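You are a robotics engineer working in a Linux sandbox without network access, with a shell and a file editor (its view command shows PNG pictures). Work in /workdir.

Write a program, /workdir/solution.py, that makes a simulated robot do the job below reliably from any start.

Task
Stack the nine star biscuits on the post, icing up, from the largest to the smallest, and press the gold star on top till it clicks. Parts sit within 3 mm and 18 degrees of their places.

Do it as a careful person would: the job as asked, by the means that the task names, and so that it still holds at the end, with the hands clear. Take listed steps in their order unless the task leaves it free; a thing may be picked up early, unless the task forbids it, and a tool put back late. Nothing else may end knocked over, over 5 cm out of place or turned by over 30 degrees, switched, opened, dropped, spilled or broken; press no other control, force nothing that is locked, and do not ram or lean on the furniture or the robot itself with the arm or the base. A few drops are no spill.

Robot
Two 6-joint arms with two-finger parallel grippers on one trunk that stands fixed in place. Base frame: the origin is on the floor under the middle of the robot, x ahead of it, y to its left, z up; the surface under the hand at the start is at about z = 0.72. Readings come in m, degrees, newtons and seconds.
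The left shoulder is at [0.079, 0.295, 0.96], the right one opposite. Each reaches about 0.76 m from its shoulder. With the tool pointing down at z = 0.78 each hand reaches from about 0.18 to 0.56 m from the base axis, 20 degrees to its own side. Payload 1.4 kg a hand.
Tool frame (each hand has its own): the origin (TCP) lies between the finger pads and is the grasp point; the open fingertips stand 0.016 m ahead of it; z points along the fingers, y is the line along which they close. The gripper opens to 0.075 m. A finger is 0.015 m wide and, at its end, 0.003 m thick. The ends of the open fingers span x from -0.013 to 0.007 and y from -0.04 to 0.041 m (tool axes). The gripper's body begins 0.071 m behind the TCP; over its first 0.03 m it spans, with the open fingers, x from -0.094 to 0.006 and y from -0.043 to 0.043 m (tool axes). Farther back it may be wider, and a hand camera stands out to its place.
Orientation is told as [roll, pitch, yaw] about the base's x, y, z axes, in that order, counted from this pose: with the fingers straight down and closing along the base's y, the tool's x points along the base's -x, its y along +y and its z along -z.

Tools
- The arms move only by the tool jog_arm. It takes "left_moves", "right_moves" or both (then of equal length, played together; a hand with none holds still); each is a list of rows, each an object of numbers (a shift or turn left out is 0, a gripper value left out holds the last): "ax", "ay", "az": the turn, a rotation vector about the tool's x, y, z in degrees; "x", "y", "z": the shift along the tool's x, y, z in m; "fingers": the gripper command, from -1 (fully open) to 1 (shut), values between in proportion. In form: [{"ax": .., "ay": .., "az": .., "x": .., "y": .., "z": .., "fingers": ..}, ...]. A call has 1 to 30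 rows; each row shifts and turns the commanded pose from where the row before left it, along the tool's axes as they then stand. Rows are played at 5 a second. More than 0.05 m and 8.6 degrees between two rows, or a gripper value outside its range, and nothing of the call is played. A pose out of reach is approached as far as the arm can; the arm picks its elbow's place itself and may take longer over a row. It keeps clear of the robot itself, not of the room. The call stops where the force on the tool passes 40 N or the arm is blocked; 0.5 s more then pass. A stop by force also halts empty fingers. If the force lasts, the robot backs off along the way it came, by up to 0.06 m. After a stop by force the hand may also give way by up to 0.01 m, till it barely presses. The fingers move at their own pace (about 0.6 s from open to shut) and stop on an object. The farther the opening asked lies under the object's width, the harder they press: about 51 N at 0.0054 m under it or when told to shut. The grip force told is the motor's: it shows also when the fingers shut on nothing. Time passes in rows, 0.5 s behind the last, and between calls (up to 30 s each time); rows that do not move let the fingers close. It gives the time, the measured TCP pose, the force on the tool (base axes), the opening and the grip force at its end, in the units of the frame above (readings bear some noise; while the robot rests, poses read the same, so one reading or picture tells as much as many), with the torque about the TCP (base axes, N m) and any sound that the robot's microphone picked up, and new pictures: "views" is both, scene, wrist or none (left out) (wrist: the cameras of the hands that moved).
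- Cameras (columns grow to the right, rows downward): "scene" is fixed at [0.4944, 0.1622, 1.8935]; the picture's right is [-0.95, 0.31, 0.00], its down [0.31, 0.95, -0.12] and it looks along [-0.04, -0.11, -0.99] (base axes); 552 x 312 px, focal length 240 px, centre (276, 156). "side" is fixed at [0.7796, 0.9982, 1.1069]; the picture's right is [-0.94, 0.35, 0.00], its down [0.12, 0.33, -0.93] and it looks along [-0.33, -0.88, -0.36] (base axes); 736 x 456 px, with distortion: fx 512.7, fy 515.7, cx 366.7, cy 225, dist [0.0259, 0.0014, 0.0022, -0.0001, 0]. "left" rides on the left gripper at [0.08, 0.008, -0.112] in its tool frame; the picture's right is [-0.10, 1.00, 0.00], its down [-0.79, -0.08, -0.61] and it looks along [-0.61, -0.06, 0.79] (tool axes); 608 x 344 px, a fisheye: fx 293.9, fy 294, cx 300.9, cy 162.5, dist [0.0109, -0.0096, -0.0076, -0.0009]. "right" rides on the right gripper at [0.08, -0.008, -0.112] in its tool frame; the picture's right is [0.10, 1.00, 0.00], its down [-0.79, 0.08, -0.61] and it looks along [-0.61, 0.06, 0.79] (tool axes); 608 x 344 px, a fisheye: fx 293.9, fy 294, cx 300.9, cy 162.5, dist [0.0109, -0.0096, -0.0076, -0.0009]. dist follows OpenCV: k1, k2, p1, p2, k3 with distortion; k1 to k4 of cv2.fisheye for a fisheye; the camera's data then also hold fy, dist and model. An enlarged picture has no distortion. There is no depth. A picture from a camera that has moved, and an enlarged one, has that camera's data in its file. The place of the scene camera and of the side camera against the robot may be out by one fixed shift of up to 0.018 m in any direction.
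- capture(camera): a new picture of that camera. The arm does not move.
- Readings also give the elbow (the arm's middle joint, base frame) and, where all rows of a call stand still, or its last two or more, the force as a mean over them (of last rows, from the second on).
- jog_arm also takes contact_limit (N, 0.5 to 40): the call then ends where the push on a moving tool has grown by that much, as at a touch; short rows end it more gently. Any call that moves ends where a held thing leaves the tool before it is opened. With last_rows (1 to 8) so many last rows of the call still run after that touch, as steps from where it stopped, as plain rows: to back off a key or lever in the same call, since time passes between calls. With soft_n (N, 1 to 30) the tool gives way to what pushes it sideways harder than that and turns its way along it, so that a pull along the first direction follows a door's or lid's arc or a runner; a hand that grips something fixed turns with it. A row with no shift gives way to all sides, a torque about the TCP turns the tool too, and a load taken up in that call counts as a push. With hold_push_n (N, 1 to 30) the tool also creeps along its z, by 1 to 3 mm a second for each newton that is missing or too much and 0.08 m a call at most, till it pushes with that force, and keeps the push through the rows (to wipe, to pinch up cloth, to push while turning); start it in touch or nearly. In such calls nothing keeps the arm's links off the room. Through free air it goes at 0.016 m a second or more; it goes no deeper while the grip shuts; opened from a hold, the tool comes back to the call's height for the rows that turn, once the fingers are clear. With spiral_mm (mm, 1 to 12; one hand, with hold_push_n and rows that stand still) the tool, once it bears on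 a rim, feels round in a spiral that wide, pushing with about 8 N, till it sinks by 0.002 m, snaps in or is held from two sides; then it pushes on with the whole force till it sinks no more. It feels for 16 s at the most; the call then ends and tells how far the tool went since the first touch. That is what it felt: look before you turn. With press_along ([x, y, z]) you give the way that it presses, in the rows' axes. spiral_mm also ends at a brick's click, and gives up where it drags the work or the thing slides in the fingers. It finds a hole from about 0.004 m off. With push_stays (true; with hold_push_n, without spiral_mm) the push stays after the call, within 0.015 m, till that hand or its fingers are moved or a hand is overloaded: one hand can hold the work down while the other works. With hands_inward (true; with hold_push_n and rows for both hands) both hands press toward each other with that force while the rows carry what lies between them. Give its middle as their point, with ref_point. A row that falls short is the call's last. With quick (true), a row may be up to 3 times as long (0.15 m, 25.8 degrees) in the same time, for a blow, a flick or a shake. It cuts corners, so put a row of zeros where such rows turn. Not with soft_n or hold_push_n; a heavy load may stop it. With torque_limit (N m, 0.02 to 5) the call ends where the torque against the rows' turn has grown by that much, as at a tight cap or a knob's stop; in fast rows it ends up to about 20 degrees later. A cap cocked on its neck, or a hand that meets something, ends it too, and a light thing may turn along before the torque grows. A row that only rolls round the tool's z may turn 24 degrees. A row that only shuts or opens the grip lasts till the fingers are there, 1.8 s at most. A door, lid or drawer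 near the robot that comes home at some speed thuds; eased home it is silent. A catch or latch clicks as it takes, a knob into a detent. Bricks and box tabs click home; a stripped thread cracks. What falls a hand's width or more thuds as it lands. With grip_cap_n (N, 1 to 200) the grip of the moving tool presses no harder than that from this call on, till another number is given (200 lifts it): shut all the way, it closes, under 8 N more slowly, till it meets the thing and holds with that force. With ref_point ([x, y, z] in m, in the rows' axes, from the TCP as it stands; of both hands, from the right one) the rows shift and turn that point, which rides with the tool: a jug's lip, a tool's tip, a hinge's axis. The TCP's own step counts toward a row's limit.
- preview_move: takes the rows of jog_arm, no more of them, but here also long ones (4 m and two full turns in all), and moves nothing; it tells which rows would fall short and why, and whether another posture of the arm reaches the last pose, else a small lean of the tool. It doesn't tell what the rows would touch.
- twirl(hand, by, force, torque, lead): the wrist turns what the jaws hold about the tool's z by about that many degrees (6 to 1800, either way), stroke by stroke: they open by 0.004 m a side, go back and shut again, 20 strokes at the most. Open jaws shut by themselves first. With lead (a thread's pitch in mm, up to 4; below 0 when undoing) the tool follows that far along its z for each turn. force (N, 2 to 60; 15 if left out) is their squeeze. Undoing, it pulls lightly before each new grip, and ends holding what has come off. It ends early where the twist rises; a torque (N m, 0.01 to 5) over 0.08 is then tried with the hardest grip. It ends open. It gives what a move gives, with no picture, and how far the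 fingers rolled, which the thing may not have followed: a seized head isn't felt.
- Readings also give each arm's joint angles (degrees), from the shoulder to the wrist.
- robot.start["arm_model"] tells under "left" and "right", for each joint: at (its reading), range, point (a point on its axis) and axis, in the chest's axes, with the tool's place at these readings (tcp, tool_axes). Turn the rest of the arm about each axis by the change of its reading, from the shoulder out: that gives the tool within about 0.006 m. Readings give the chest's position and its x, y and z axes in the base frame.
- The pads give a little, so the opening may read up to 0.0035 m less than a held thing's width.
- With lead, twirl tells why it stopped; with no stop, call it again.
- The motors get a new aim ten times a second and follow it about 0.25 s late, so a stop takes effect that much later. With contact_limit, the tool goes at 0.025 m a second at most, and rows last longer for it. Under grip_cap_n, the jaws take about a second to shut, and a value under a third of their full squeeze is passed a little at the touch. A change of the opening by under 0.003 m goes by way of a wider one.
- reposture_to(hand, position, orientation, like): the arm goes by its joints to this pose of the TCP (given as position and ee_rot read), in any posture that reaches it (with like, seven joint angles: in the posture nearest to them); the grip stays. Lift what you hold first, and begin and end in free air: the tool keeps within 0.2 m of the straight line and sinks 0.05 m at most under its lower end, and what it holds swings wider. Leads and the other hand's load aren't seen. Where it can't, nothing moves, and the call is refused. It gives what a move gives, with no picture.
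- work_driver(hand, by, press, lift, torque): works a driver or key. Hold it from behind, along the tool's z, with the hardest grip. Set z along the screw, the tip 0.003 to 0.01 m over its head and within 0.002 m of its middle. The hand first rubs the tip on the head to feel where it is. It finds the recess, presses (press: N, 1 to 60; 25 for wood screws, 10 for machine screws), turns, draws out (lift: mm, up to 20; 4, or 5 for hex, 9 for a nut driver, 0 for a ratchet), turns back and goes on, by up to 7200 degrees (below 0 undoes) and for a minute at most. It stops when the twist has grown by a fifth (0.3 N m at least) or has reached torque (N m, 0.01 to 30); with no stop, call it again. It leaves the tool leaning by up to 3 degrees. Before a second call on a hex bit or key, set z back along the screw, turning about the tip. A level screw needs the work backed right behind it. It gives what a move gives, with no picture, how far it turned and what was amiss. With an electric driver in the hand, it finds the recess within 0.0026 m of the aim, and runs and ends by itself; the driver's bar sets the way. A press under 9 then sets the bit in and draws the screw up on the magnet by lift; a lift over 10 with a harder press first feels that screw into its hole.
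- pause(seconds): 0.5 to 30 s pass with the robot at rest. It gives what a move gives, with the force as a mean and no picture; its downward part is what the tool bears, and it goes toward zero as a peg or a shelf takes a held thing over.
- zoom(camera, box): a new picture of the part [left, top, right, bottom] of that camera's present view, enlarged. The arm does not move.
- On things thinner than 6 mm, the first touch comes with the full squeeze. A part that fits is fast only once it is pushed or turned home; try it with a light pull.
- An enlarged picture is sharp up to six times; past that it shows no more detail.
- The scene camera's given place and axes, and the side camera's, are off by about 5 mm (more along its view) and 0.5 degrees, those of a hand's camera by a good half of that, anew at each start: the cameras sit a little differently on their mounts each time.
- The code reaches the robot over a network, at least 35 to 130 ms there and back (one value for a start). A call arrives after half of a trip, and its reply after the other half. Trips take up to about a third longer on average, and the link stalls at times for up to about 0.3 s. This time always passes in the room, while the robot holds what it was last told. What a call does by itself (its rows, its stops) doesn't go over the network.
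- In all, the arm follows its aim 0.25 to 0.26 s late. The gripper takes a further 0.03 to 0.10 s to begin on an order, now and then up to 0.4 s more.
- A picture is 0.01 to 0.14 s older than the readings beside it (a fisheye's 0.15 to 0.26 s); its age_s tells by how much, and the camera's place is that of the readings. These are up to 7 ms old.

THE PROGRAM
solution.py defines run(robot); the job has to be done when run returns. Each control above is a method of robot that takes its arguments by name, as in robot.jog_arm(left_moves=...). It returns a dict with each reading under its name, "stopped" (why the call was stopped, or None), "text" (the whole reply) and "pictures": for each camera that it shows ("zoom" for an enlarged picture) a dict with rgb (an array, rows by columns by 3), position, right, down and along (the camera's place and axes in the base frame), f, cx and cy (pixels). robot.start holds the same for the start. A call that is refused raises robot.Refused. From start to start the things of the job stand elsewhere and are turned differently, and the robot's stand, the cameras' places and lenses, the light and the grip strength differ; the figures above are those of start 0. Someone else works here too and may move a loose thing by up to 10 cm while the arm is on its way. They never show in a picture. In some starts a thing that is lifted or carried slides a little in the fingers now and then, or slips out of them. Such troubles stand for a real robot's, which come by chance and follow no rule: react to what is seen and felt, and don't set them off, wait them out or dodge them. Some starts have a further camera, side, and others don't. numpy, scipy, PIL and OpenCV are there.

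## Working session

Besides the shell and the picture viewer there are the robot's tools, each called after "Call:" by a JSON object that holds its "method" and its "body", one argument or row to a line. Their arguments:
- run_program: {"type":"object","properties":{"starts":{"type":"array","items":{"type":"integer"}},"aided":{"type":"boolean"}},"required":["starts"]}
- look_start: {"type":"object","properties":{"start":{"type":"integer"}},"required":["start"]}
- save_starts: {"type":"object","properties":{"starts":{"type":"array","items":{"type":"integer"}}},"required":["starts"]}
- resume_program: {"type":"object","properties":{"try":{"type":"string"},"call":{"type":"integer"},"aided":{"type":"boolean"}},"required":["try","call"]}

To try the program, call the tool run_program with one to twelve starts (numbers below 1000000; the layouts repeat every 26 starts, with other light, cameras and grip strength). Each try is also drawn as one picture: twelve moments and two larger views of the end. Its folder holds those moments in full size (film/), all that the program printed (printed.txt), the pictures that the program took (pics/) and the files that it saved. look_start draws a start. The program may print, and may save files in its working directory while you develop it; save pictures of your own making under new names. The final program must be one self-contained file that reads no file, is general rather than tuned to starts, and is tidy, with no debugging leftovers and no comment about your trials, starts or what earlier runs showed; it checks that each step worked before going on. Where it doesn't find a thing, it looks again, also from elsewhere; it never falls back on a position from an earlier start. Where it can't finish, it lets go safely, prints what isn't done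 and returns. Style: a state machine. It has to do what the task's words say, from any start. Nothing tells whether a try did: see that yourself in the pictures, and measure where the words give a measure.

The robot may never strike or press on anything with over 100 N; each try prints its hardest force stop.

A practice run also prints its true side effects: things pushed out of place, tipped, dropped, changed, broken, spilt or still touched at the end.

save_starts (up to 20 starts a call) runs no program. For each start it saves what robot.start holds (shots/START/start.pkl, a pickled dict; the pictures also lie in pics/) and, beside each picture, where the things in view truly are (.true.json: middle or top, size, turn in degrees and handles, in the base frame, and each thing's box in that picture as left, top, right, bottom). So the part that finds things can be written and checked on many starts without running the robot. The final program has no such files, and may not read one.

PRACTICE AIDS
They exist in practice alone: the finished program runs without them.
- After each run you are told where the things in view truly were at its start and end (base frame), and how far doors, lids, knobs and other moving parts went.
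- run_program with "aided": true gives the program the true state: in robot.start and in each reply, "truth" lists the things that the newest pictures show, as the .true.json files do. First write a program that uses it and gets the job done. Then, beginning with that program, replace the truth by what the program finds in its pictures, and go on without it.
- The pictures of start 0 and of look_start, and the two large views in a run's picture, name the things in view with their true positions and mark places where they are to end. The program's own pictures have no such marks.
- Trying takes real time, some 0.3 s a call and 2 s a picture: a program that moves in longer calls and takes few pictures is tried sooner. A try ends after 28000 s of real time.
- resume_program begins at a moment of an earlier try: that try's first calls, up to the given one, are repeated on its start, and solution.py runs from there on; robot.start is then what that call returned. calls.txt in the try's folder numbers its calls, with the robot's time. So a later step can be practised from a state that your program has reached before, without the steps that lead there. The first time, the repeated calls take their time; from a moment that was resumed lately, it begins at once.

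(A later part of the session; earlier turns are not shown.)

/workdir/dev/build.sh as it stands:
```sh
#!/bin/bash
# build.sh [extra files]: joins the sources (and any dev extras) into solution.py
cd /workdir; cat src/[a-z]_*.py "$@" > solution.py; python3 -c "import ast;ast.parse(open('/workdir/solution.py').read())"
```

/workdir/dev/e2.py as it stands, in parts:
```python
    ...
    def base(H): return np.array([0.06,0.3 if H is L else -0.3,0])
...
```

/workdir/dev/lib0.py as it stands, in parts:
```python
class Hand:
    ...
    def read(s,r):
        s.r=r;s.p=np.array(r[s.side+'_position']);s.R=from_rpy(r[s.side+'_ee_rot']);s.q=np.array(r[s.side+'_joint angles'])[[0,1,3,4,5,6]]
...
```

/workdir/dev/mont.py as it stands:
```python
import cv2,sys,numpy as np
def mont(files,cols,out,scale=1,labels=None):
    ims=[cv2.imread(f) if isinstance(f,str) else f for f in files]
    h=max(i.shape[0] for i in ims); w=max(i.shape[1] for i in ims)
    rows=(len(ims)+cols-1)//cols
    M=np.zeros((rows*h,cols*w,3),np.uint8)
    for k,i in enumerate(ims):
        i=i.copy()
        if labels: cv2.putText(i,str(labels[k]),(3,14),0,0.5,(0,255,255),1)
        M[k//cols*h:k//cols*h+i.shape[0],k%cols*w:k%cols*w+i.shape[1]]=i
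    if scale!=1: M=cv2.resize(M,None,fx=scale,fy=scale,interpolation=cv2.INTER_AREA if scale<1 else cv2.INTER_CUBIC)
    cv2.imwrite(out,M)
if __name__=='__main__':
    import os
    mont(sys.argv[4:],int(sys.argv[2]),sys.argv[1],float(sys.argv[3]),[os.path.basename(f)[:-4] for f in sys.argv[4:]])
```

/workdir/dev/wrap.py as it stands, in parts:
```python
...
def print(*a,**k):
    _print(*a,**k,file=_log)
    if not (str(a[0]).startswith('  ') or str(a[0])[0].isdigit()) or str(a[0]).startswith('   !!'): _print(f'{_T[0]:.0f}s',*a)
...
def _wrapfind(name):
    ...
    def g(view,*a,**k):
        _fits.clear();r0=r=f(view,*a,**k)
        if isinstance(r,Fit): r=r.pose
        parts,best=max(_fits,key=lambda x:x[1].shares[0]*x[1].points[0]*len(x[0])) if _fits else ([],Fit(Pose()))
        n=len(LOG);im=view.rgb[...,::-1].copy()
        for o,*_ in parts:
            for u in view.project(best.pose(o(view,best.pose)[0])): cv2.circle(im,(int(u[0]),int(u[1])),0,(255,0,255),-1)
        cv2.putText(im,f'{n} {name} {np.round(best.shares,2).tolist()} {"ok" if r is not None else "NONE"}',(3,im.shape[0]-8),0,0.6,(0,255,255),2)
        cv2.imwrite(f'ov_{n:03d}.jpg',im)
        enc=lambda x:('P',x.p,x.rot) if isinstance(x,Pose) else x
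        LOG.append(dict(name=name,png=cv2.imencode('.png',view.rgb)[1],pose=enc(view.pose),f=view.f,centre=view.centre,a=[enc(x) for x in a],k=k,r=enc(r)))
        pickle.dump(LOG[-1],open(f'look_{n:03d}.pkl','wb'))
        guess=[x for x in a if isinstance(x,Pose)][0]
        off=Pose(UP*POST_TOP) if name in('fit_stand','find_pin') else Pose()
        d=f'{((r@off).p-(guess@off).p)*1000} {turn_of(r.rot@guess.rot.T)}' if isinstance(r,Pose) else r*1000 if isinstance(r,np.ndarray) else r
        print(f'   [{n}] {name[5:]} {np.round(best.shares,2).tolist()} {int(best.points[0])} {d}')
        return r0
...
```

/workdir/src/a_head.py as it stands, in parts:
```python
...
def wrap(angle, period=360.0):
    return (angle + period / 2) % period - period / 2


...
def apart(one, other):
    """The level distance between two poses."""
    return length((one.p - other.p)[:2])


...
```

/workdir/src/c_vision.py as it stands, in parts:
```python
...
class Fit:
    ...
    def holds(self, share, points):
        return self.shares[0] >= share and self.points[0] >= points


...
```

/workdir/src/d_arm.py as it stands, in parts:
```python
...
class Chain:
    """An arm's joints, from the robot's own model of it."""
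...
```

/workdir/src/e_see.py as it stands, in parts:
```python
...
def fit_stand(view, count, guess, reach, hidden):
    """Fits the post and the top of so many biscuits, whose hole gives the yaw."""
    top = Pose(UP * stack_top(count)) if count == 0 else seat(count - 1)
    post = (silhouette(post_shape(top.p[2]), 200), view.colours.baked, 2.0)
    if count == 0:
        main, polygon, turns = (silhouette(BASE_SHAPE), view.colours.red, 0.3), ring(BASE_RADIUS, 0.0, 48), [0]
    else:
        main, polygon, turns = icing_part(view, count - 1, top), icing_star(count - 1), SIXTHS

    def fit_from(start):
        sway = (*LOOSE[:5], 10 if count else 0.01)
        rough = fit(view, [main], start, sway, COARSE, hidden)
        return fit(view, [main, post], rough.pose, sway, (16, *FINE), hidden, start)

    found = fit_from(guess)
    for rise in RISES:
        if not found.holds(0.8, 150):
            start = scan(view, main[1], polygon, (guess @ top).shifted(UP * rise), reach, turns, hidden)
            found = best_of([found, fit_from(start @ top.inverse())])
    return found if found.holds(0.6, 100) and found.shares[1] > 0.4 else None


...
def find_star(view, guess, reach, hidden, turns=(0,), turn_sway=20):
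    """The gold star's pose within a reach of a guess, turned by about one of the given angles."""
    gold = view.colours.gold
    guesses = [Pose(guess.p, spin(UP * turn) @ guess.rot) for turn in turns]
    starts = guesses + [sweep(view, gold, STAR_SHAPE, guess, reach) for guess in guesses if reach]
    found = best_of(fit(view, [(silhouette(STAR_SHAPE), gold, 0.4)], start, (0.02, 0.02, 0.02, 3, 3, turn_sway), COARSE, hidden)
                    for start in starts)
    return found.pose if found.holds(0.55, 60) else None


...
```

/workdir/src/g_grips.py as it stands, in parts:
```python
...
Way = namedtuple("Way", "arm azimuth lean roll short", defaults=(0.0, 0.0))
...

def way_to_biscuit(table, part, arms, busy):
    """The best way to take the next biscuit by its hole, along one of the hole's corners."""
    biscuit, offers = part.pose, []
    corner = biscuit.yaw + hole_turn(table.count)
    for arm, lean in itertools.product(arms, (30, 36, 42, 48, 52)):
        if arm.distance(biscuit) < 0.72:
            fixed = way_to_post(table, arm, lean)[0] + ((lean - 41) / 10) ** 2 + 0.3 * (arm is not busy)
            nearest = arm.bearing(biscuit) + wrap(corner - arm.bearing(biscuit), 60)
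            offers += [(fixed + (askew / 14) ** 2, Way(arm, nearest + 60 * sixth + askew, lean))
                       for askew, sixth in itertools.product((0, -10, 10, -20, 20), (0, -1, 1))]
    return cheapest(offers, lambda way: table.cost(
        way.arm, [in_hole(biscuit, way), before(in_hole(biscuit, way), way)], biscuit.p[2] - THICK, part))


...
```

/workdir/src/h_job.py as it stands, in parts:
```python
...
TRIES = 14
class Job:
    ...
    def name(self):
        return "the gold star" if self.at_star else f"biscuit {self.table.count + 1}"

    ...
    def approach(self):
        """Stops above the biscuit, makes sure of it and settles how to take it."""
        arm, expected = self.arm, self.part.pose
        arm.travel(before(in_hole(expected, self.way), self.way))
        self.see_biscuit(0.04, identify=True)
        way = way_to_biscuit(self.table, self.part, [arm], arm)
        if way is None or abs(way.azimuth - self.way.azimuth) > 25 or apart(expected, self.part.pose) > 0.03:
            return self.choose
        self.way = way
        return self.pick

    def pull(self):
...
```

View /tmp/m.png

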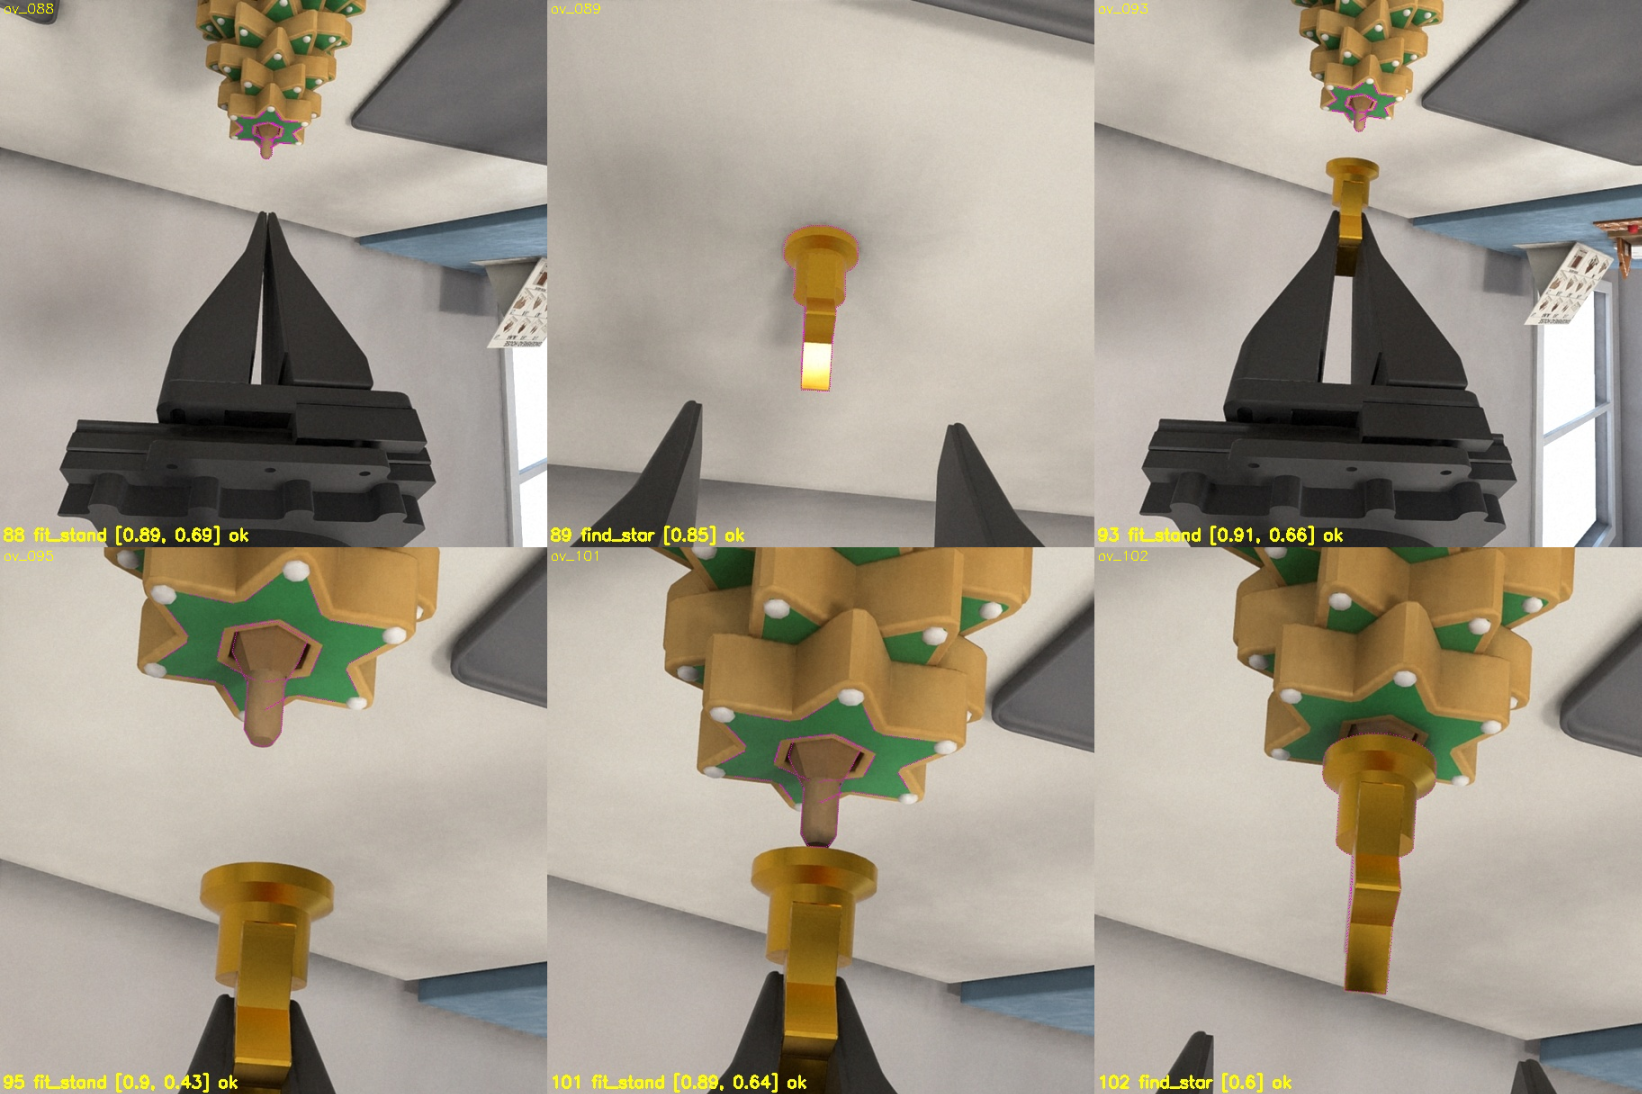

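```bash
cd /workdir && python3 - <<'E'
def sub(f,a,b,n=1):
    s=open(f).read();assert s.count(a)>=1,(f,a);open(f,'w').write(s.replace(a,b,n))
sub('src/e_see.py','found.shares[1] > 0.4','found.shares[1] > 0.25')
sub('src/e_see.py','found.holds(0.55, 60)','found.holds(0.45, 60)')
sub('src/g_grips.py','''def way_to_biscuit(table, part, arms, busy):
    """The best way to take the next biscuit by its hole, along one of the hole's corners."""''','''def way_to_biscuit(table, part, arms, busy, azimuth=None):
    """The best way to take the next biscuit by its hole, along one of the hole's corners and rather near an azimuth."""''')
sub('src/g_grips.py','''            offers += [(fixed + (askew / 14) ** 2, Way(arm, nearest + 60 * sixth + askew, lean))
                       for askew, sixth in itertools.product((0, -10, 10, -20, 20), (0, -1, 1))]
''','''            for askew, sixth in itertools.product((0, -10, 10, -20, 20), (0, -1, 1)):
                way = Way(arm, nearest + 60 * sixth + askew, lean)
                offers.append((fixed + (askew / 14) ** 2 + 2 * (azimuth is not None and abs(way.azimuth - azimuth) > 25), way))
''')
sub('src/h_job.py','''        way = way_to_biscuit(self.table, self.part, [arm], arm)
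        if way is None or abs(way.azimuth - self.way.azimuth) > 25 or apart(expected, self.part.pose) > 0.03:
            return self.choose
        self.way = way
        return self.pick
''','''        way = way_to_biscuit(self.table, self.part, [arm], arm, self.way.azimuth)
        if way is None or self.tries >= TRIES:
            return self.choose
        settled = abs(way.azimuth - self.way.azimuth) <= 25 and apart(expected, self.part.pose) < 0.03
        self.way, self.tries = way, self.tries + (not settled)
        return self.pick if settled else self.approach
''')
sub('dev/wrap.py','{name[5:]}','{name.split("_")[1]}')
E
dev/build.sh dev/wrap.py
```

```text
(no output)
```

Call:
{"method": "run_program", "body": {
  "starts": [28,31,35,40,52,45]
}}

```text
start 28: the program ran to its end; ended at 765 s after 502 calls; force stops 0; side effects: none; picture: runs/025_start28/film.png
truly, at the start (base frame, m): iced star biscuit middle [0.673, -0.073, 0.726], turned -47.0 degrees; iced star biscuit middle [0.545, 0.36, 0.73], turned -32.0 degrees; iced star biscuit middle [0.548, 0.108, 0.73], turned 163.0 degrees; iced star biscuit middle [0.767, -0.49, 0.726], turned -10.0 degrees; iced star biscuit middle [0.289, -0.311, 0.726], turned -123.0 degrees; iced star biscuit middle [0.319, 0.024, 0.726], turned -96.0 degrees; iced star biscuit middle [0.591, 0.225, 0.73], turned 102.0 degrees; iced star biscuit middle [0.518, -0.222, 0.73], turned -109.0 degrees; iced star biscuit middle [0.399, 0.158, 0.726], turned 34.0 degrees; gold star finial middle [0.535, -0.448, 0.747], turned -31.0 degrees; biscuit tree stand middle [0.52, -0.07, 0.79], turned -90.0 degrees; baking sheet middle [0.582, 0.241, 0.724], turned -91.0 degrees; baking sheet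 middle [0.594, -0.357, 0.724], turned -83.0 degrees
truly, at the end (base frame, m): iced star biscuit middle [0.52, -0.07, 0.742], turned -38.0 degrees; iced star biscuit middle [0.52, -0.07, 0.754], turned -82.0 degrees; iced star biscuit middle [0.52, -0.07, 0.766], turned 148.0 degrees; iced star biscuit middle [0.52, -0.07, 0.778], turned 87.0 degrees; iced star biscuit middle [0.52, -0.07, 0.79], turned -30.0 degrees; iced star biscuit middle [0.52, -0.07, 0.802], turned -148.0 degrees; iced star biscuit middle [0.52, -0.07, 0.814], turned 90.0 degrees; iced star biscuit middle [0.52, -0.07, 0.826], turned -91.0 degrees; iced star biscuit middle [0.52, -0.07, 0.838], turned 30.0 degrees; gold star finial middle [0.495, -0.432, 0.747], turned -41.0 degrees
106s thread: the hole did not go over the pin
604s crown: the pin is not under the gold star
616s crown: the pin is not under the gold star
628s crown: the pin is not under the gold star
640s crown: the pin is not under the gold star
652s crown: the pin is not under the gold star
664s crown: the pin is not under the gold star
676s crown: the pin is not under the gold star
688s crown: the pin is not under the gold star
700s crown: the pin is not under the gold star
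712s crown: the pin is not under the gold star
724s crown: the pin is not under the gold star
736s crown: the pin is not under the gold star
748s crown: the pin is not under the gold star
748s Not done: 9 of 9 biscuits are stacked, and the gold star was not seen clicked on the post.
765s end 764.9 502

start 31: the program ran to its end; ended at 269 s after 189 calls; force stops 0; side effects: none; picture: runs/025_start31/film.png
truly, at the start (base frame, m): iced star biscuit middle [0.529, -0.08, 0.73], turned 139.0 degrees; iced star biscuit middle [0.405, 0.512, 0.73], turned -37.0 degrees; iced star biscuit middle [0.581, 0.309, 0.726], turned 84.0 degrees; iced star biscuit middle [0.283, -0.12, 0.726], turned -43.0 degrees; iced star biscuit middle [0.547, -0.476, 0.726], turned -104.0 degrees; iced star biscuit middle [0.375, 0.383, 0.73], turned -73.0 degrees; iced star biscuit middle [0.489, 0.411, 0.73], turned -70.0 degrees; iced star biscuit middle [0.633, 0.111, 0.726], turned 71.0 degrees; iced star biscuit middle [0.385, 0.292, 0.73], turned 149.0 degrees; gold star finial middle [0.737, -0.005, 0.743], turned -18.0 degrees; baking sheet middle [0.431, 0.389, 0.724], turned -96.0 degrees; biscuit tree stand middle [0.47, 0.08, 0.79], turned -90.0 degrees; baking sheet middle [0.52, -0.195, 0.724], turned -90.0 degrees; cake pillar middle [0.445, -0.845, 0.794], turned -90.0 degrees; cake pillar middle [0.445, -0.895, 0.794], turned -90.0 degrees
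truly, at the end (base frame, m): iced star biscuit middle [0.47, 0.08, 0.742], turned 147.0 degrees; iced star biscuit middle [0.47, 0.08, 0.754], turned -88.0 degrees; iced star biscuit middle [0.47, 0.08, 0.766], turned 28.0 degrees; iced star biscuit middle [0.283, -0.12, 0.726], turned -43.0 degrees; iced star biscuit middle [0.547, -0.476, 0.726], turned -104.0 degrees; iced star biscuit middle [0.374, 0.383, 0.73], turned -73.0 degrees; iced star biscuit middle [0.488, 0.411, 0.73], turned -70.0 degrees; iced star biscuit middle [0.633, 0.111, 0.726], turned 71.0 degrees; iced star biscuit middle [0.384, 0.292, 0.73], turned 149.0 degrees; gold star finial middle [0.737, -0.005, 0.743], turned -18.0 degrees
59s    !! thud None
140s approach: the left arm did not get there: None
160s approach: the left arm did not get there: None
180s approach: the left arm did not get there: None
199s approach: the left arm did not get there: None
219s approach: the left arm did not get there: None
239s approach: the left arm did not get there: None
259s approach: the left arm did not get there: None
259s Not done: 3 of 9 biscuits are stacked, and the gold star was not seen clicked on the post.
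269s end 269.0 189

start 35: the program ran to its end; ended at 457 s after 301 calls; force stops 0; side effects: none; picture: runs/025_start35/film.png
truly, at the start (base frame, m): iced star biscuit middle [0.556, -0.18, 0.73], turned -70.0 degrees; iced star biscuit middle [0.513, 0.382, 0.73], turned -33.0 degrees; iced star biscuit middle [0.592, 0.129, 0.73], turned 8.0 degrees; iced star biscuit middle [0.73, -0.252, 0.726], turned 148.0 degrees; iced star biscuit middle [0.468, -0.425, 0.73], turned -38.0 degrees; iced star biscuit middle [0.492, 0.252, 0.73], turned -69.0 degrees; iced star biscuit middle [0.361, 0.21, 0.726], turned -36.0 degrees; iced star biscuit middle [0.291, -0.279, 0.726], turned 148.0 degrees; iced star biscuit middle [0.308, -0.012, 0.726], turned -113.0 degrees; gold star finial middle [0.774, -0.402, 0.743], turned 5.0 degrees; biscuit tree stand middle [0.47, -0.02, 0.79], turned -90.0 degrees; baking sheet middle [0.52, -0.295, 0.724], turned -90.0 degrees; baking sheet middle [0.548, 0.261, 0.724], turned -92.0 degrees
truly, at the end (base frame, m): iced star biscuit middle [0.47, -0.02, 0.742], turned -30.0 degrees; iced star biscuit middle [0.47, -0.02, 0.754], turned -92.0 degrees; iced star biscuit middle [0.47, -0.02, 0.766], turned -24.0 degrees; iced star biscuit middle [0.47, -0.02, 0.778], turned 144.0 degrees; iced star biscuit middle [0.47, -0.02, 0.79], turned 26.0 degrees; iced star biscuit middle [0.47, -0.02, 0.802], turned -97.0 degrees; iced star biscuit middle [0.47, -0.02, 0.814], turned -26.0 degrees; iced star biscuit middle [0.47, -0.02, 0.826], turned -152.0 degrees; iced star biscuit middle [0.47, -0.02, 0.838], turned -90.0 degrees; gold star finial middle [0.47, -0.02, 0.871], turned 36.0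 degrees
59s    !! thud None
99s    !! thud None
126s    !! thud None
382s pick_star: the fingers did not get to the gold star
444s    !! snap None
451s The nine biscuits are stacked and the gold star has clicked.
457s end 457.1 301

start 40: the program ran to its end; ended at 611 s after 413 calls; force stops 0; side effects: none; picture: runs/025_start40/film.png
truly, at the start (base frame, m): iced star biscuit middle [0.695, 0.019, 0.726], turned -79.0 degrees; iced star biscuit middle [0.481, 0.474, 0.73], turned -31.0 degrees; iced star biscuit middle [0.563, 0.257, 0.73], turned -71.0 degrees; iced star biscuit middle [0.534, -0.235, 0.73], turned 104.0 degrees; iced star biscuit middle [0.536, -0.362, 0.73], turned -30.0 degrees; iced star biscuit middle [0.346, 0.113, 0.726], turned 155.0 degrees; iced star biscuit middle [0.768, 0.367, 0.726], turned -1.0 degrees; iced star biscuit middle [0.294, -0.115, 0.726], turned 68.0 degrees; iced star biscuit middle [0.439, 0.322, 0.73], turned -137.0 degrees; gold star finial middle [0.583, -0.051, 0.747], turned -151.0 degrees; baking sheet middle [0.52, 0.355, 0.724], turned -90.0 degrees; biscuit tree stand middle [0.47, 0.08, 0.79], turned -90.0 degrees; baking sheet middle [0.57, -0.227, 0.724], turned -82.0 degrees
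truly, at the end (base frame, m): iced star biscuit middle [0.47, 0.08, 0.742], turned -83.0 degrees; iced star biscuit middle [0.47, 0.08, 0.754], turned -98.0 degrees; iced star biscuit middle [0.47, 0.08, 0.766], turned -82.0 degrees; iced star biscuit middle [0.47, 0.08, 0.778], turned 146.0 degrees; iced star biscuit middle [0.47, 0.08, 0.79], turned 28.0 degrees; iced star biscuit middle [0.47, 0.08, 0.802], turned 152.0 degrees; iced star biscuit middle [0.47, 0.08, 0.814], turned -31.0 degrees; iced star biscuit middle [0.47, 0.08, 0.826], turned 92.0 degrees; iced star biscuit middle [0.47, 0.08, 0.838], turned -150.0 degrees; gold star finial middle [0.587, -0.046, 0.747], turned -153.0 degrees
79s    !! thud None
426s crown: the pin is not under the gold star
440s crown: the pin is not under the gold star
454s crown: the pin is not under the gold star
469s crown: the pin is not under the gold star
483s crown: the pin is not under the gold star
497s crown: the pin is not under the gold star
511s crown: the pin is not under the gold star
524s crown: the pin is not under the gold star
538s crown: the pin is not under the gold star
552s crown: the pin is not under the gold star
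566s crown: the pin is not under the gold star
580s crown: the pin is not under the gold star
593s crown: the pin is not under the gold star
593s Not done: 9 of 9 biscuits are stacked, and the gold star was not seen clicked on the post.
611s end 611.4 413

start 52: the program ran to its end; ended at 442 s after 310 calls; force stops 0; side effects: none; picture: runs/025_start52/film.png
truly, at the start (base frame, m): iced star biscuit middle [0.564, -0.09, 0.73], turned -65.0 degrees; iced star biscuit middle [0.552, 0.522, 0.73], turned 134.0 degrees; iced star biscuit middle [0.641, 0.096, 0.726], turned -124.0 degrees; iced star biscuit middle [0.517, -0.297, 0.73], turned 68.0 degrees; iced star biscuit middle [0.376, -0.348, 0.726], turned 50.0 degrees; iced star biscuit middle [0.432, 0.364, 0.73], turned 14.0 degrees; iced star biscuit middle [0.525, 0.307, 0.73], turned 69.0 degrees; iced star biscuit middle [0.359, -0.002, 0.726], turned 46.0 degrees; iced star biscuit middle [0.436, 0.26, 0.73], turned 63.0 degrees; gold star finial middle [0.645, -0.346, 0.747], turned -88.0 degrees; biscuit tree stand middle [0.47, 0.08, 0.79], turned -90.0 degrees; baking sheet middle [0.539, -0.208, 0.724], turned -85.0 degrees; baking sheet middle [0.474, 0.409, 0.724], turned -104.0 degrees
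truly, at the end (base frame, m): iced star biscuit middle [0.47, 0.08, 0.742], turned -91.0 degrees; iced star biscuit middle [0.47, 0.08, 0.754], turned 93.0 degrees; iced star biscuit middle [0.47, 0.08, 0.766], turned -93.0 degrees; iced star biscuit middle [0.47, 0.08, 0.778], turned 95.0 degrees; iced star biscuit middle [0.47, 0.08, 0.79], turned 87.0 degrees; iced star biscuit middle [0.47, 0.08, 0.802], turned -29.0 degrees; iced star biscuit middle [0.47, 0.08, 0.814], turned 32.0 degrees; iced star biscuit middle [0.47, 0.08, 0.826], turned 32.0 degrees; iced star biscuit middle [0.47, 0.08, 0.838], turned 31.0 degrees; gold star finial middle [0.47, 0.08, 0.871], turned 45.0 degrees
57s    !! thud None
95s    !! thud None
329s pick: biscuit 9 is not where it was seen
429s    !! snap None
435s The nine biscuits are stacked and the gold star has clicked.
442s end 442.4 310

start 45: the program ran to its end; ended at 550 s after 378 calls; force stops 0; side effects: none; picture: runs/025_start45/film.png
truly, at the start (base frame, m): iced star biscuit middle [0.59, -0.097, 0.73], turned -79.0 degrees; iced star biscuit middle [0.481, 0.474, 0.73], turned -31.0 degrees; iced star biscuit middle [0.563, 0.257, 0.73], turned -71.0 degrees; iced star biscuit middle [0.58, -0.25, 0.73], turned -51.0 degrees; iced star biscuit middle [0.468, -0.327, 0.73], turned -46.0 degrees; iced star biscuit middle [0.237, 0.291, 0.726], turned -44.0 degrees; iced star biscuit middle [0.782, 0.309, 0.726], turned -120.0 degrees; iced star biscuit middle [0.481, -0.211, 0.73], turned 164.0 degrees; iced star biscuit middle [0.477, 0.366, 0.73], turned -178.0 degrees; gold star finial middle [0.282, -0.218, 0.743], turned -54.0 degrees; biscuit tree stand middle [0.47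, 0.08, 0.79], turned -90.0 degrees; baking sheet middle [0.538, -0.206, 0.724], turned -98.0 degrees; baking sheet middle [0.52, 0.355, 0.724], turned -90.0 degrees; peppermint stick middle [0.39, 0.955, 0.754], turned 0.0 degrees; wooden rest middle [0.39, 0.955, 0.747], turned 0.0 degrees
truly, at the end (base frame, m): iced star biscuit middle [0.47, 0.08, 0.742], turned -96.0 degrees; iced star biscuit middle [0.47, 0.08, 0.754], turned -86.0 degrees; iced star biscuit middle [0.47, 0.08, 0.766], turned -94.0 degrees; iced star biscuit middle [0.47, 0.08, 0.778], turned -28.0 degrees; iced star biscuit middle [0.47, 0.08, 0.79], turned -24.0 degrees; iced star biscuit middle [0.47, 0.08, 0.802], turned -97.0 degrees; iced star biscuit middle [0.47, 0.08, 0.814], turned -151.0 degrees; iced star biscuit middle [0.47, 0.08, 0.826], turned -150.0 degrees; iced star biscuit middle [0.47, 0.08, 0.838], turned 151.0 degrees; gold star finial middle [0.47, 0.08, 0.871], turned -30.0 degrees
68s    !! thud None
437s crown: the pin is not under the gold star
450s crown: the pin is not under the gold star
462s crown: the pin is not under the gold star
475s crown: the pin is not under the gold star
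488s crown: the pin is not under the gold star
501s crown: the pin is not under the gold star
514s crown: the pin is not under the gold star
538s    !! snap None
544s The nine biscuits are stacked and the gold star has clicked.
550s end 549.8 378
```

```bash
cd /workdir; grep -B14 -m1 "crown: the pin" runs/025_start28/log.txt | cut -c1-160; grep -B10 -m1 "crown: the pin" runs/025_start40/log.txt | cut -c1-160;  grep -B10 -m1 "crown: the pin" runs/025_start45/log.txt | cut -c1-160; grep -B6 -A3 -m1 "did not get there" runs/025_start31/log.txt | cut -c1-160; grep -B8 -m1 "pick: bis" runs/025_start52/log.txt | cut -c1-160;  grep -B10 -A12 -m1 "pick_star: " runs/025_start35/log.txt | cut -c1-160; grep -B12 -m1 "thread: " runs/025_start28/log.txt | cut -c1-160
```

```text
   [118] stand [0.89, 0.64] 322 [-0.1  0.3 -0.3] [ 0.2 -0.5  0.7]
576s scout k=9 right az=-19 lean=36 r0 s30 open=2.0 calls=379
   [119] star [0.71] 103 [-44.8  12.4   2.9] [ -0.8   7.1 139.4]
581s approach_star k=9 right az=-19 lean=36 r0 s30 open=44.5 calls=382
   [120] star [0.96] 246 [ 0.   5.5 -1.7] [ 0.7 -0.  -0.3]
586s pick_star k=9 right az=-38 lean=32 r0 s0 open=44.5 calls=385
   [121] star [0.57] 120 [-0.6 -4.4  0.3] [-0.1  0.3 -9.3]
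597s carry k=9 right az=-38 lean=32 r0 s0 open=7.4 calls=396
   [122] star [0.93] 93 [-1.1  0.6  0. ] [ 1.2 -0.2  0. ]
   [123] stand [0.98, 0.49] 285 [ 0.9 10.1 -1.6] [ 5.1 -0.7  0.7]
602s crown k=9 right az=28 lean=32 r0 s0 open=7.4 calls=398
   [124] star [0.99] 112 [-0.1 -0.2  0.1] [-0.3  0.3 -0. ]
   [125] stand [0.92, 0.21] 332 None
   [126] pin [0.36] 62 None
crown: the pin is not under the gold star
   [94] star [0.97] 247 [-0.   1.9 -0.8] [-0.   0.2 -0.8]
407s pick_star k=9 right az=26 lean=32 r0 s0 open=44.5 calls=291
   [95] star [0.93] 241 [0.2 1.6 0.1] [-0.3  0.2 -0. ]
421s carry k=9 right az=26 lean=32 r0 s0 open=7.5 calls=305
   [96] star [0.71] 66 [0.8 0.6 1.2] [-0.9 -0.8  0. ]
   [97] stand [1.0, 0.47] 189 [-2.3 15.4  7.5] [0.8 0.2 2.5]
424s crown k=9 right az=42 lean=32 r0 s0 open=7.5 calls=307
   [98] star [0.97] 104 [-0.4 -0.4  0.3] [-0.1  0.3 -0. ]
   [99] stand [0.91, 0.16] 326 None
   [100] pin [0.4] 69 None
crown: the pin is not under the gold star
   [96] star [0.85] 170 [-0.2  0.8  1.2] [-0.5 -0.5  0. ]
420s pick_star k=9 left az=-57 lean=32 r0 s0 open=45.2 calls=282
   [97] star [0.5] 131 [ 1.9 -0.4  0.1] [ 0.3 -0.3 -5.2]
430s carry k=9 left az=-57 lean=32 r0 s0 open=7.6 calls=292
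   [98] star [1.0] 93 [ 0.6 -0.3  0.7] [ 0.5 -0.2 -0. ]
   [99] stand [0.9, 0.33] 325 [-0.4 -0.1 -0.8] [ 1.   0.  -0.1]
435s crown k=9 left az=-28 lean=32 r0 s0 open=7.6 calls=294
   [100] star [1.0] 108 [-0.7  0.4  0.4] [ 0.3  0.3 -0. ]
   [101] stand [0.92, 0.2] 333 None
   [102] pin [0.26] 45 None
crown: the pin is not under the gold star
   [25] pin [0.99] 184 [-1.5 -4.3  1.6] [ 0.2 -0.  -0.3]
   [26] biscuit [0.89] 196 [-0.1  0.1 -0. ] [ 0.1 -0.  -0.1]
   [27] aside [0.86] 207 [-0.4 -0.7  0. ]
135s check k=2 left az=-25 lean=42 r0 s0 open=2.0 calls=96
   [28] stand [0.81, 0.87] 292 [ 0.8  5.6 -1.8] [ 0.6 -0.1 -3.2]
137s approach k=3 left az=-43 lean=42 r0 s0 open=2.0 calls=98
approach: the left arm did not get there: None
140s recover k=3 left az=-43 lean=42 r0 s0 open=2.0 calls=99
143s survey k=3 left az=-43 lean=42 r0 s0 open=2.0 calls=101
   stand [471.   85.1 717.5] ranks [3.27, 4.02, 5.0, 5.91, 6.84, 7.74] bare [(588, 0.92, [0.75, -0.01]), (302, 0.27, [0.86, -0.58])]
   [77] biscuit [0.79] 165 [ 0. -0. -0.] [ 0.  -0.  -0.1]
   [78] aside [0.72] 127 [ 0.3  0.6 -0. ]
321s check k=7 left az=-28 lean=42 r0 s0 open=2.0 calls=221
   [79] stand [0.83, 0.71] 299 [-1.7 -0.9 -0.1] [ 0.1 -0.4  0.4]
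322s approach k=8 left az=3 lean=42 r0 s0 open=2.0 calls=223
   [80] biscuit [1.0] 360 [ 3.9 -4.2  1.6] [ 0.4 -0.6 -0. ]
326s pick k=8 left az=3 lean=42 r0 s0 open=2.0 calls=225
   [81] biscuit [0.46] 65 None
pick: biscuit 9 is not where it was seen
   [83] aside [0.63] 69 [-0.8 -1.1  0. ]
352s check k=8 left az=-33 lean=42 r0 s0 open=1.9 calls=229
   [84] stand [0.9, 0.67] 323 [-1.5 -1.7 -0.8] [-0.8  0.1  1.9]
360s scout k=9 right az=-10 lean=46 r0 s60 open=1.9 calls=232
   [85] star [0.83] 178 [ 8.9 11.7 -0.7] [-3.1 -0.3 16.4]
367s approach_star k=9 right az=-10 lean=46 r0 s60 open=45.4 calls=235
   [86] star [0.87] 195 [-1.7  2.7  2.6] [0.2 0.3 0. ]
371s pick_star k=9 right az=-8 lean=58 r0 s8 open=45.4 calls=238
   [87] star [0.78] 178 [-0.6  0.9 -0. ] [0.  0.3 0.3]
   settle left [ 3.5 -0.1  7.8]
pick_star: the fingers did not get to the gold star
382s recover k=9 right az=-8 lean=58 r0 s8 open=45.4 calls=249
386s survey k=9 right az=-8 lean=58 r0 s8 open=45.4 calls=251
   stand [469.9 -24.4 721.3] ranks [] bare [(713, 0.85, [0.77, -0.42])]
392s inspect k=9 right az=-8 lean=58 r0 s8 open=45.4 calls=255
   [88] stand [0.91, 0.44] 327 [-0.  14.3  4.7] [1.9 0.3 0.5]
398s scout k=9 right az=-10 lean=46 r0 s60 open=45.4 calls=257
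   [89] star [0.61] 167 [ 9.8 15.   3.4] [-1.9 -0.7  7.3]
404s approach_star k=9 right az=-10 lean=46 r0 s60 open=45.4 calls=260
   [90] star [0.94] 210 [-2.4  1.4  2.6] [0.  0.2 9.2]
408s pick_star k=9 right az=-8 lean=58 r0 s8 open=45.4 calls=263
   [91] star [0.72] 163 [-0.3  0.5  0.4] [-0.2  0.4  0.4]
   settle left [ 0.1 -0.8  2. ]
   [12] biscuit [0.98] 351 [ 7.1 -8.9  0.3] [-0.1 -0.   0.2]
76s pick k=1 left az=27 lean=42 r0 s0 open=74.9 calls=53
   [13] biscuit [0.97] 350 [-0.1  2.6  0.2] [ 0.1 -0.1  0.2]
88s carry k=1 left az=27 lean=42 r0 s0 open=6.6 calls=60
   [14] biscuit [0.81] 179 [-0.8  0.2 -0.1] [ 0.6  0.3 -1.2]
   [15] stand [0.84, 0.81] 302 [  2.2 -21.6  -4.2] [-1.7 -1.2 -3.4]
93s thread k=1 left az=-36 lean=42 r0 s0 open=6.6 calls=62
   [16] biscuit [0.85] 188 [-0.1  0.  -0.1] [ 0.1  0.1 -0.2]
   [17] pin [0.99] 173 [2.7 1.  2.5] [0.2 0.  9. ]
   [18] biscuit [0.87] 193 [ 0.1 -0.  -0. ] [ 0.  -0.1 -0.1]
   [19] aside [0.87] 231 [ 0.2  0.2 -0. ]
   settle left [-1.   0.3 -4. ]
thread: the hole did not go over the pin
```

```bash
cd /workdir && python3 dev/mont.py /tmp/m.png 3 0.85 runs/025_start28/ov_119.jpg runs/025_start28/ov_121.jpg runs/025_start28/ov_125.jpg runs/025_start40/ov_099.jpg runs/025_start45/ov_097.jpg runs/025_start52/ov_081.jpg; grep -n "did not get\|approach k=3" runs/025_start31/log.txt | head -5; sed -n 99,101p runs/025_start31/calls.txt | cut -c1-300; python3 - <<'E'
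exec(open('/workdir/dev/base.py').read())
M,S=pickle.load(open('runs/025_start31/moves.pkl','rb'))
for m in M:
    if 134<m[1]<145: print(m[0],m[1],m[2]*1000,m[4]*1000,m[6],m[8],m[9])
print(Chain(S,'left').low,Chain(S,'left').high)
M,S=pickle.load(open('runs/025_start35/moves.pkl','rb'))
for m in M:
    if 370<m[1]<383 or 408<m[1]<422: print(m[0],m[1],m[2]*1000,m[4]*1000,(m[2]-m[4])*1000,m[6],m[8],m[9])
M,S=pickle.load(open('runs/025_start28/moves.pkl','rb'))
for m in M:
    if 95<m[1]<107: print(m[0],m[1],m[2]*1000,m[4]*1000,(m[2]-m[4])*1000,m[6],m[8],m[9])
E
```

```text
52:137s approach k=3 left az=-43 lean=42 r0 s0 open=2.0 calls=98
53:approach: the left arm did not get there: None
59:157s approach k=3 left az=-43 lean=42 r0 s0 open=2.0 calls=113
60:approach: the left arm did not get there: None
66:176s approach k=3 left az=-43 lean=42 r0 s0 open=2.0 calls=127
99 140.1 s jog_arm
100 141.4 s jog_arm
101 143.0 s jog_arm
left 137.0 [365.8 129.  918.4] [365.3 130.8 918.9] [ 27.9  -7.8 134.2  10.6  88.8   4.6] 2 6
left 140.1 [ 267.9 -106.3  794. ] [ 266.6 -109.6  848.4] [ 66.4  23.4 116.7  -2.3 103.8  18.9] 2 12
left 141.4 [ 266.6 -109.6  848.4] [ 266.5 -109.6  848.3] [ 66.5  23.4 116.7  -2.3 103.8  18.9] 2 1
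left 143.0 [ 267.2 -111.1  884.1] [ 266.7 -106.3  876.1] [ 66.2  19.7 114.1   4.4 103.6  18.8] 1 4
[-148.  -88.    2.  -88.    2. -118.] [173. 118. 175.  88. 178. 118.]
right 372.4 [ 755.1 -399.5  768.2] [ 756.6 -400.   772.6] [-1.5  0.5 -4.4] [-8.1 77.9 46.3 -5.3 90.1  0.1] 1 3
right 374.0 [ 760.9 -399.6  761.7] [ 761.  -400.5  765.6] [-0.1  0.9 -3.9] [-8.2 81.6 39.6 -1.4 89.8  0.1] 1 2
right 375.1 [ 762.1 -399.9  762.2] [ 762.8 -400.8  766.9] [-0.7  0.9 -4.7] [-8.2 82.  38.5 -0.7 89.9  0.1] 1 1
right 376.1 [ 762.9 -399.6  766.3] [ 763.4 -400.4  768.4] [-0.5  0.8 -2.1] [-8.1 82.  38.3 -0.8 90.2  0.3] 1 1
right 377.1 [ 761.9 -399.6  764. ] [ 761.  -400.3  761.5] [0.9 0.7 2.5] [-8.1 82.2 39.2 -1.4 90.2  0.3] 1 1
right 378.3 [ 763.2 -399.7  768.6] [ 762.5 -399.7  764.8] [0.7 0.  3.8] [-8.1 81.9 39.4 -1.9 90.2  0.3] 1 1
right 379.4 [ 763.5 -400.8  771.6] [ 761.4 -400.8  764.8] [ 2.1 -0.   6.8] [-8.2 81.8 39.3 -1.1 90.2  0.3] 1 1
right 380.4 [ 765.5 -400.3  774.2] [ 764.  -400.5  770.6] [1.5 0.2 3.6] [-8.2 81.6 38.7 -1.1 89.9  0.2] 1 1
right 381.5 [ 760.7 -399.8  760.9] [ 763.5 -400.9  767.8] [-2.8  1.1 -6.9] [-8.2 81.9 38.7 -1.3 89.9  0.2] 1 1
right 382.5 [ 760.  -399.   761.6] [ 758.9 -400.2  758.3] [1.1 1.2 3.3] [-8.2 82.1 39.7 -1.3 90.   0. ] 1 1
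right 409.3 [ 757.8 -398.8  770.2] [ 758.6 -401.1  773.1] [-0.8  2.3 -2.9] [-8.3 79.  43.4 -3.1 89.9  0.2] 1 3
right 410.6 [ 761.8 -398.3  763.7] [ 762.8 -401.3  768.2] [-1.   3.  -4.5] [-8.2 81.7 38.7 -0.9 90.2  0.1] 1 1
right 411.6 [ 761.7 -397.   761.8] [ 763.4 -400.2  768.3] [-1.7  3.2 -6.5] [-8.1 81.8 38.7 -1.  90.  -0.1] 1 1
right 412.7 [ 760.4 -397.8  759.6] [ 760.9 -400.1  761.7] [-0.5  2.3 -2.1] [-8.1 82.1 39.3 -1.4 90.   0. ] 1 1
right 413.7 [ 764.2 -398.7  772.3] [ 761.2 -400.1  765.6] [3.  1.4 6.7] [-8.1 81.7 39.1 -0.7 90.1  0. ] 1 1
right 414.8 [ 765.2 -399.2  769.7] [ 764.8 -401.   771.4] [ 0.4  1.8 -1.7] [-8.1 81.8 38.3 -1.1 90.1  0. ] 1 1
right 415.8 [ 760.3 -398.2  760.8] [ 760.  -400.3  761. ] [ 0.3  2.1 -0.2] [-8.1 82.  39.4 -1.1 90.   0.1] 1 1
right 416.9 [ 765.9 -398.9  774.7] [ 763.4 -400.2  767.8] [2.5 1.3 6.9] [-8.1 81.8 38.9 -1.4 90.1  0.1] 1 1
right 417.9 [ 764.2 -399.4  770.4] [ 764.  -400.6  771.5] [ 0.2  1.2 -1.1] [-8.2 81.7 38.4 -0.7 89.8  0. ] 1 1
right 419.0 [ 761.5 -399.2  761.5] [ 762.5 -399.7  764.6] [-1.   0.5 -3.1] [-8.1 82.  39.1 -1.5 89.9 -0.1] 1 1
left 96.2 [513.5 -76.9 934. ] [512.7 -74.6 932.2] [ 0.8 -2.3  1.8] [40.1 42.4 66.2 26.5 91.9  0.6] 2 8
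left 98.1 [516.2 -73.  893.8] [513.3 -72.6 895. ] [ 2.9 -0.4 -1.2] [39.8 44.  71.9 19.7 91.5  0.2] 1 4
left 99.1 [517.1 -72.9 892.6] [515.4 -71.7 892.8] [ 1.7 -1.2 -0.2] [39.5 44.2 72.2 19.  90.9  0.2] 1 1
left 100.1 [514.8 -74.6 896.2] [514.3 -72.6 892.6] [ 0.5 -2.   3.6] [39.7 44.1 72.2 19.  91.3  0.4] 1 1
left 101.9 [515.6 -74.1 884.2] [514.4 -73.2 885.7] [ 1.2 -0.9 -1.5] [39.8 44.5 73.5 17.1 91.4  0.4] 1 3
left 102.9 [516.3 -73.1 884.5] [514.5 -71.4 882.1] [ 1.8 -1.7  2.4] [39.6 44.9 73.1 17.8 91.5  0.5] 1 1
left 103.9 [516.2 -74.5 890.4] [515.3 -73.  883.4] [ 0.9 -1.5  7. ] [39.6 44.9 73.1 17.3 91.1  0.4] 1 1
left 105.2 [514.9 -73.2 890.8] [512.7 -71.7 882.6] [ 2.2 -1.5  8.2] [39.7 44.3 74.1 17.  91.3  0.4] 1 1
left 106.2 [517.4 -74.  889.6] [515.5 -72.6 888.3] [ 1.9 -1.4  1.3] [39.6 44.4 72.8 18.  91.2  0.4] 1 1
```

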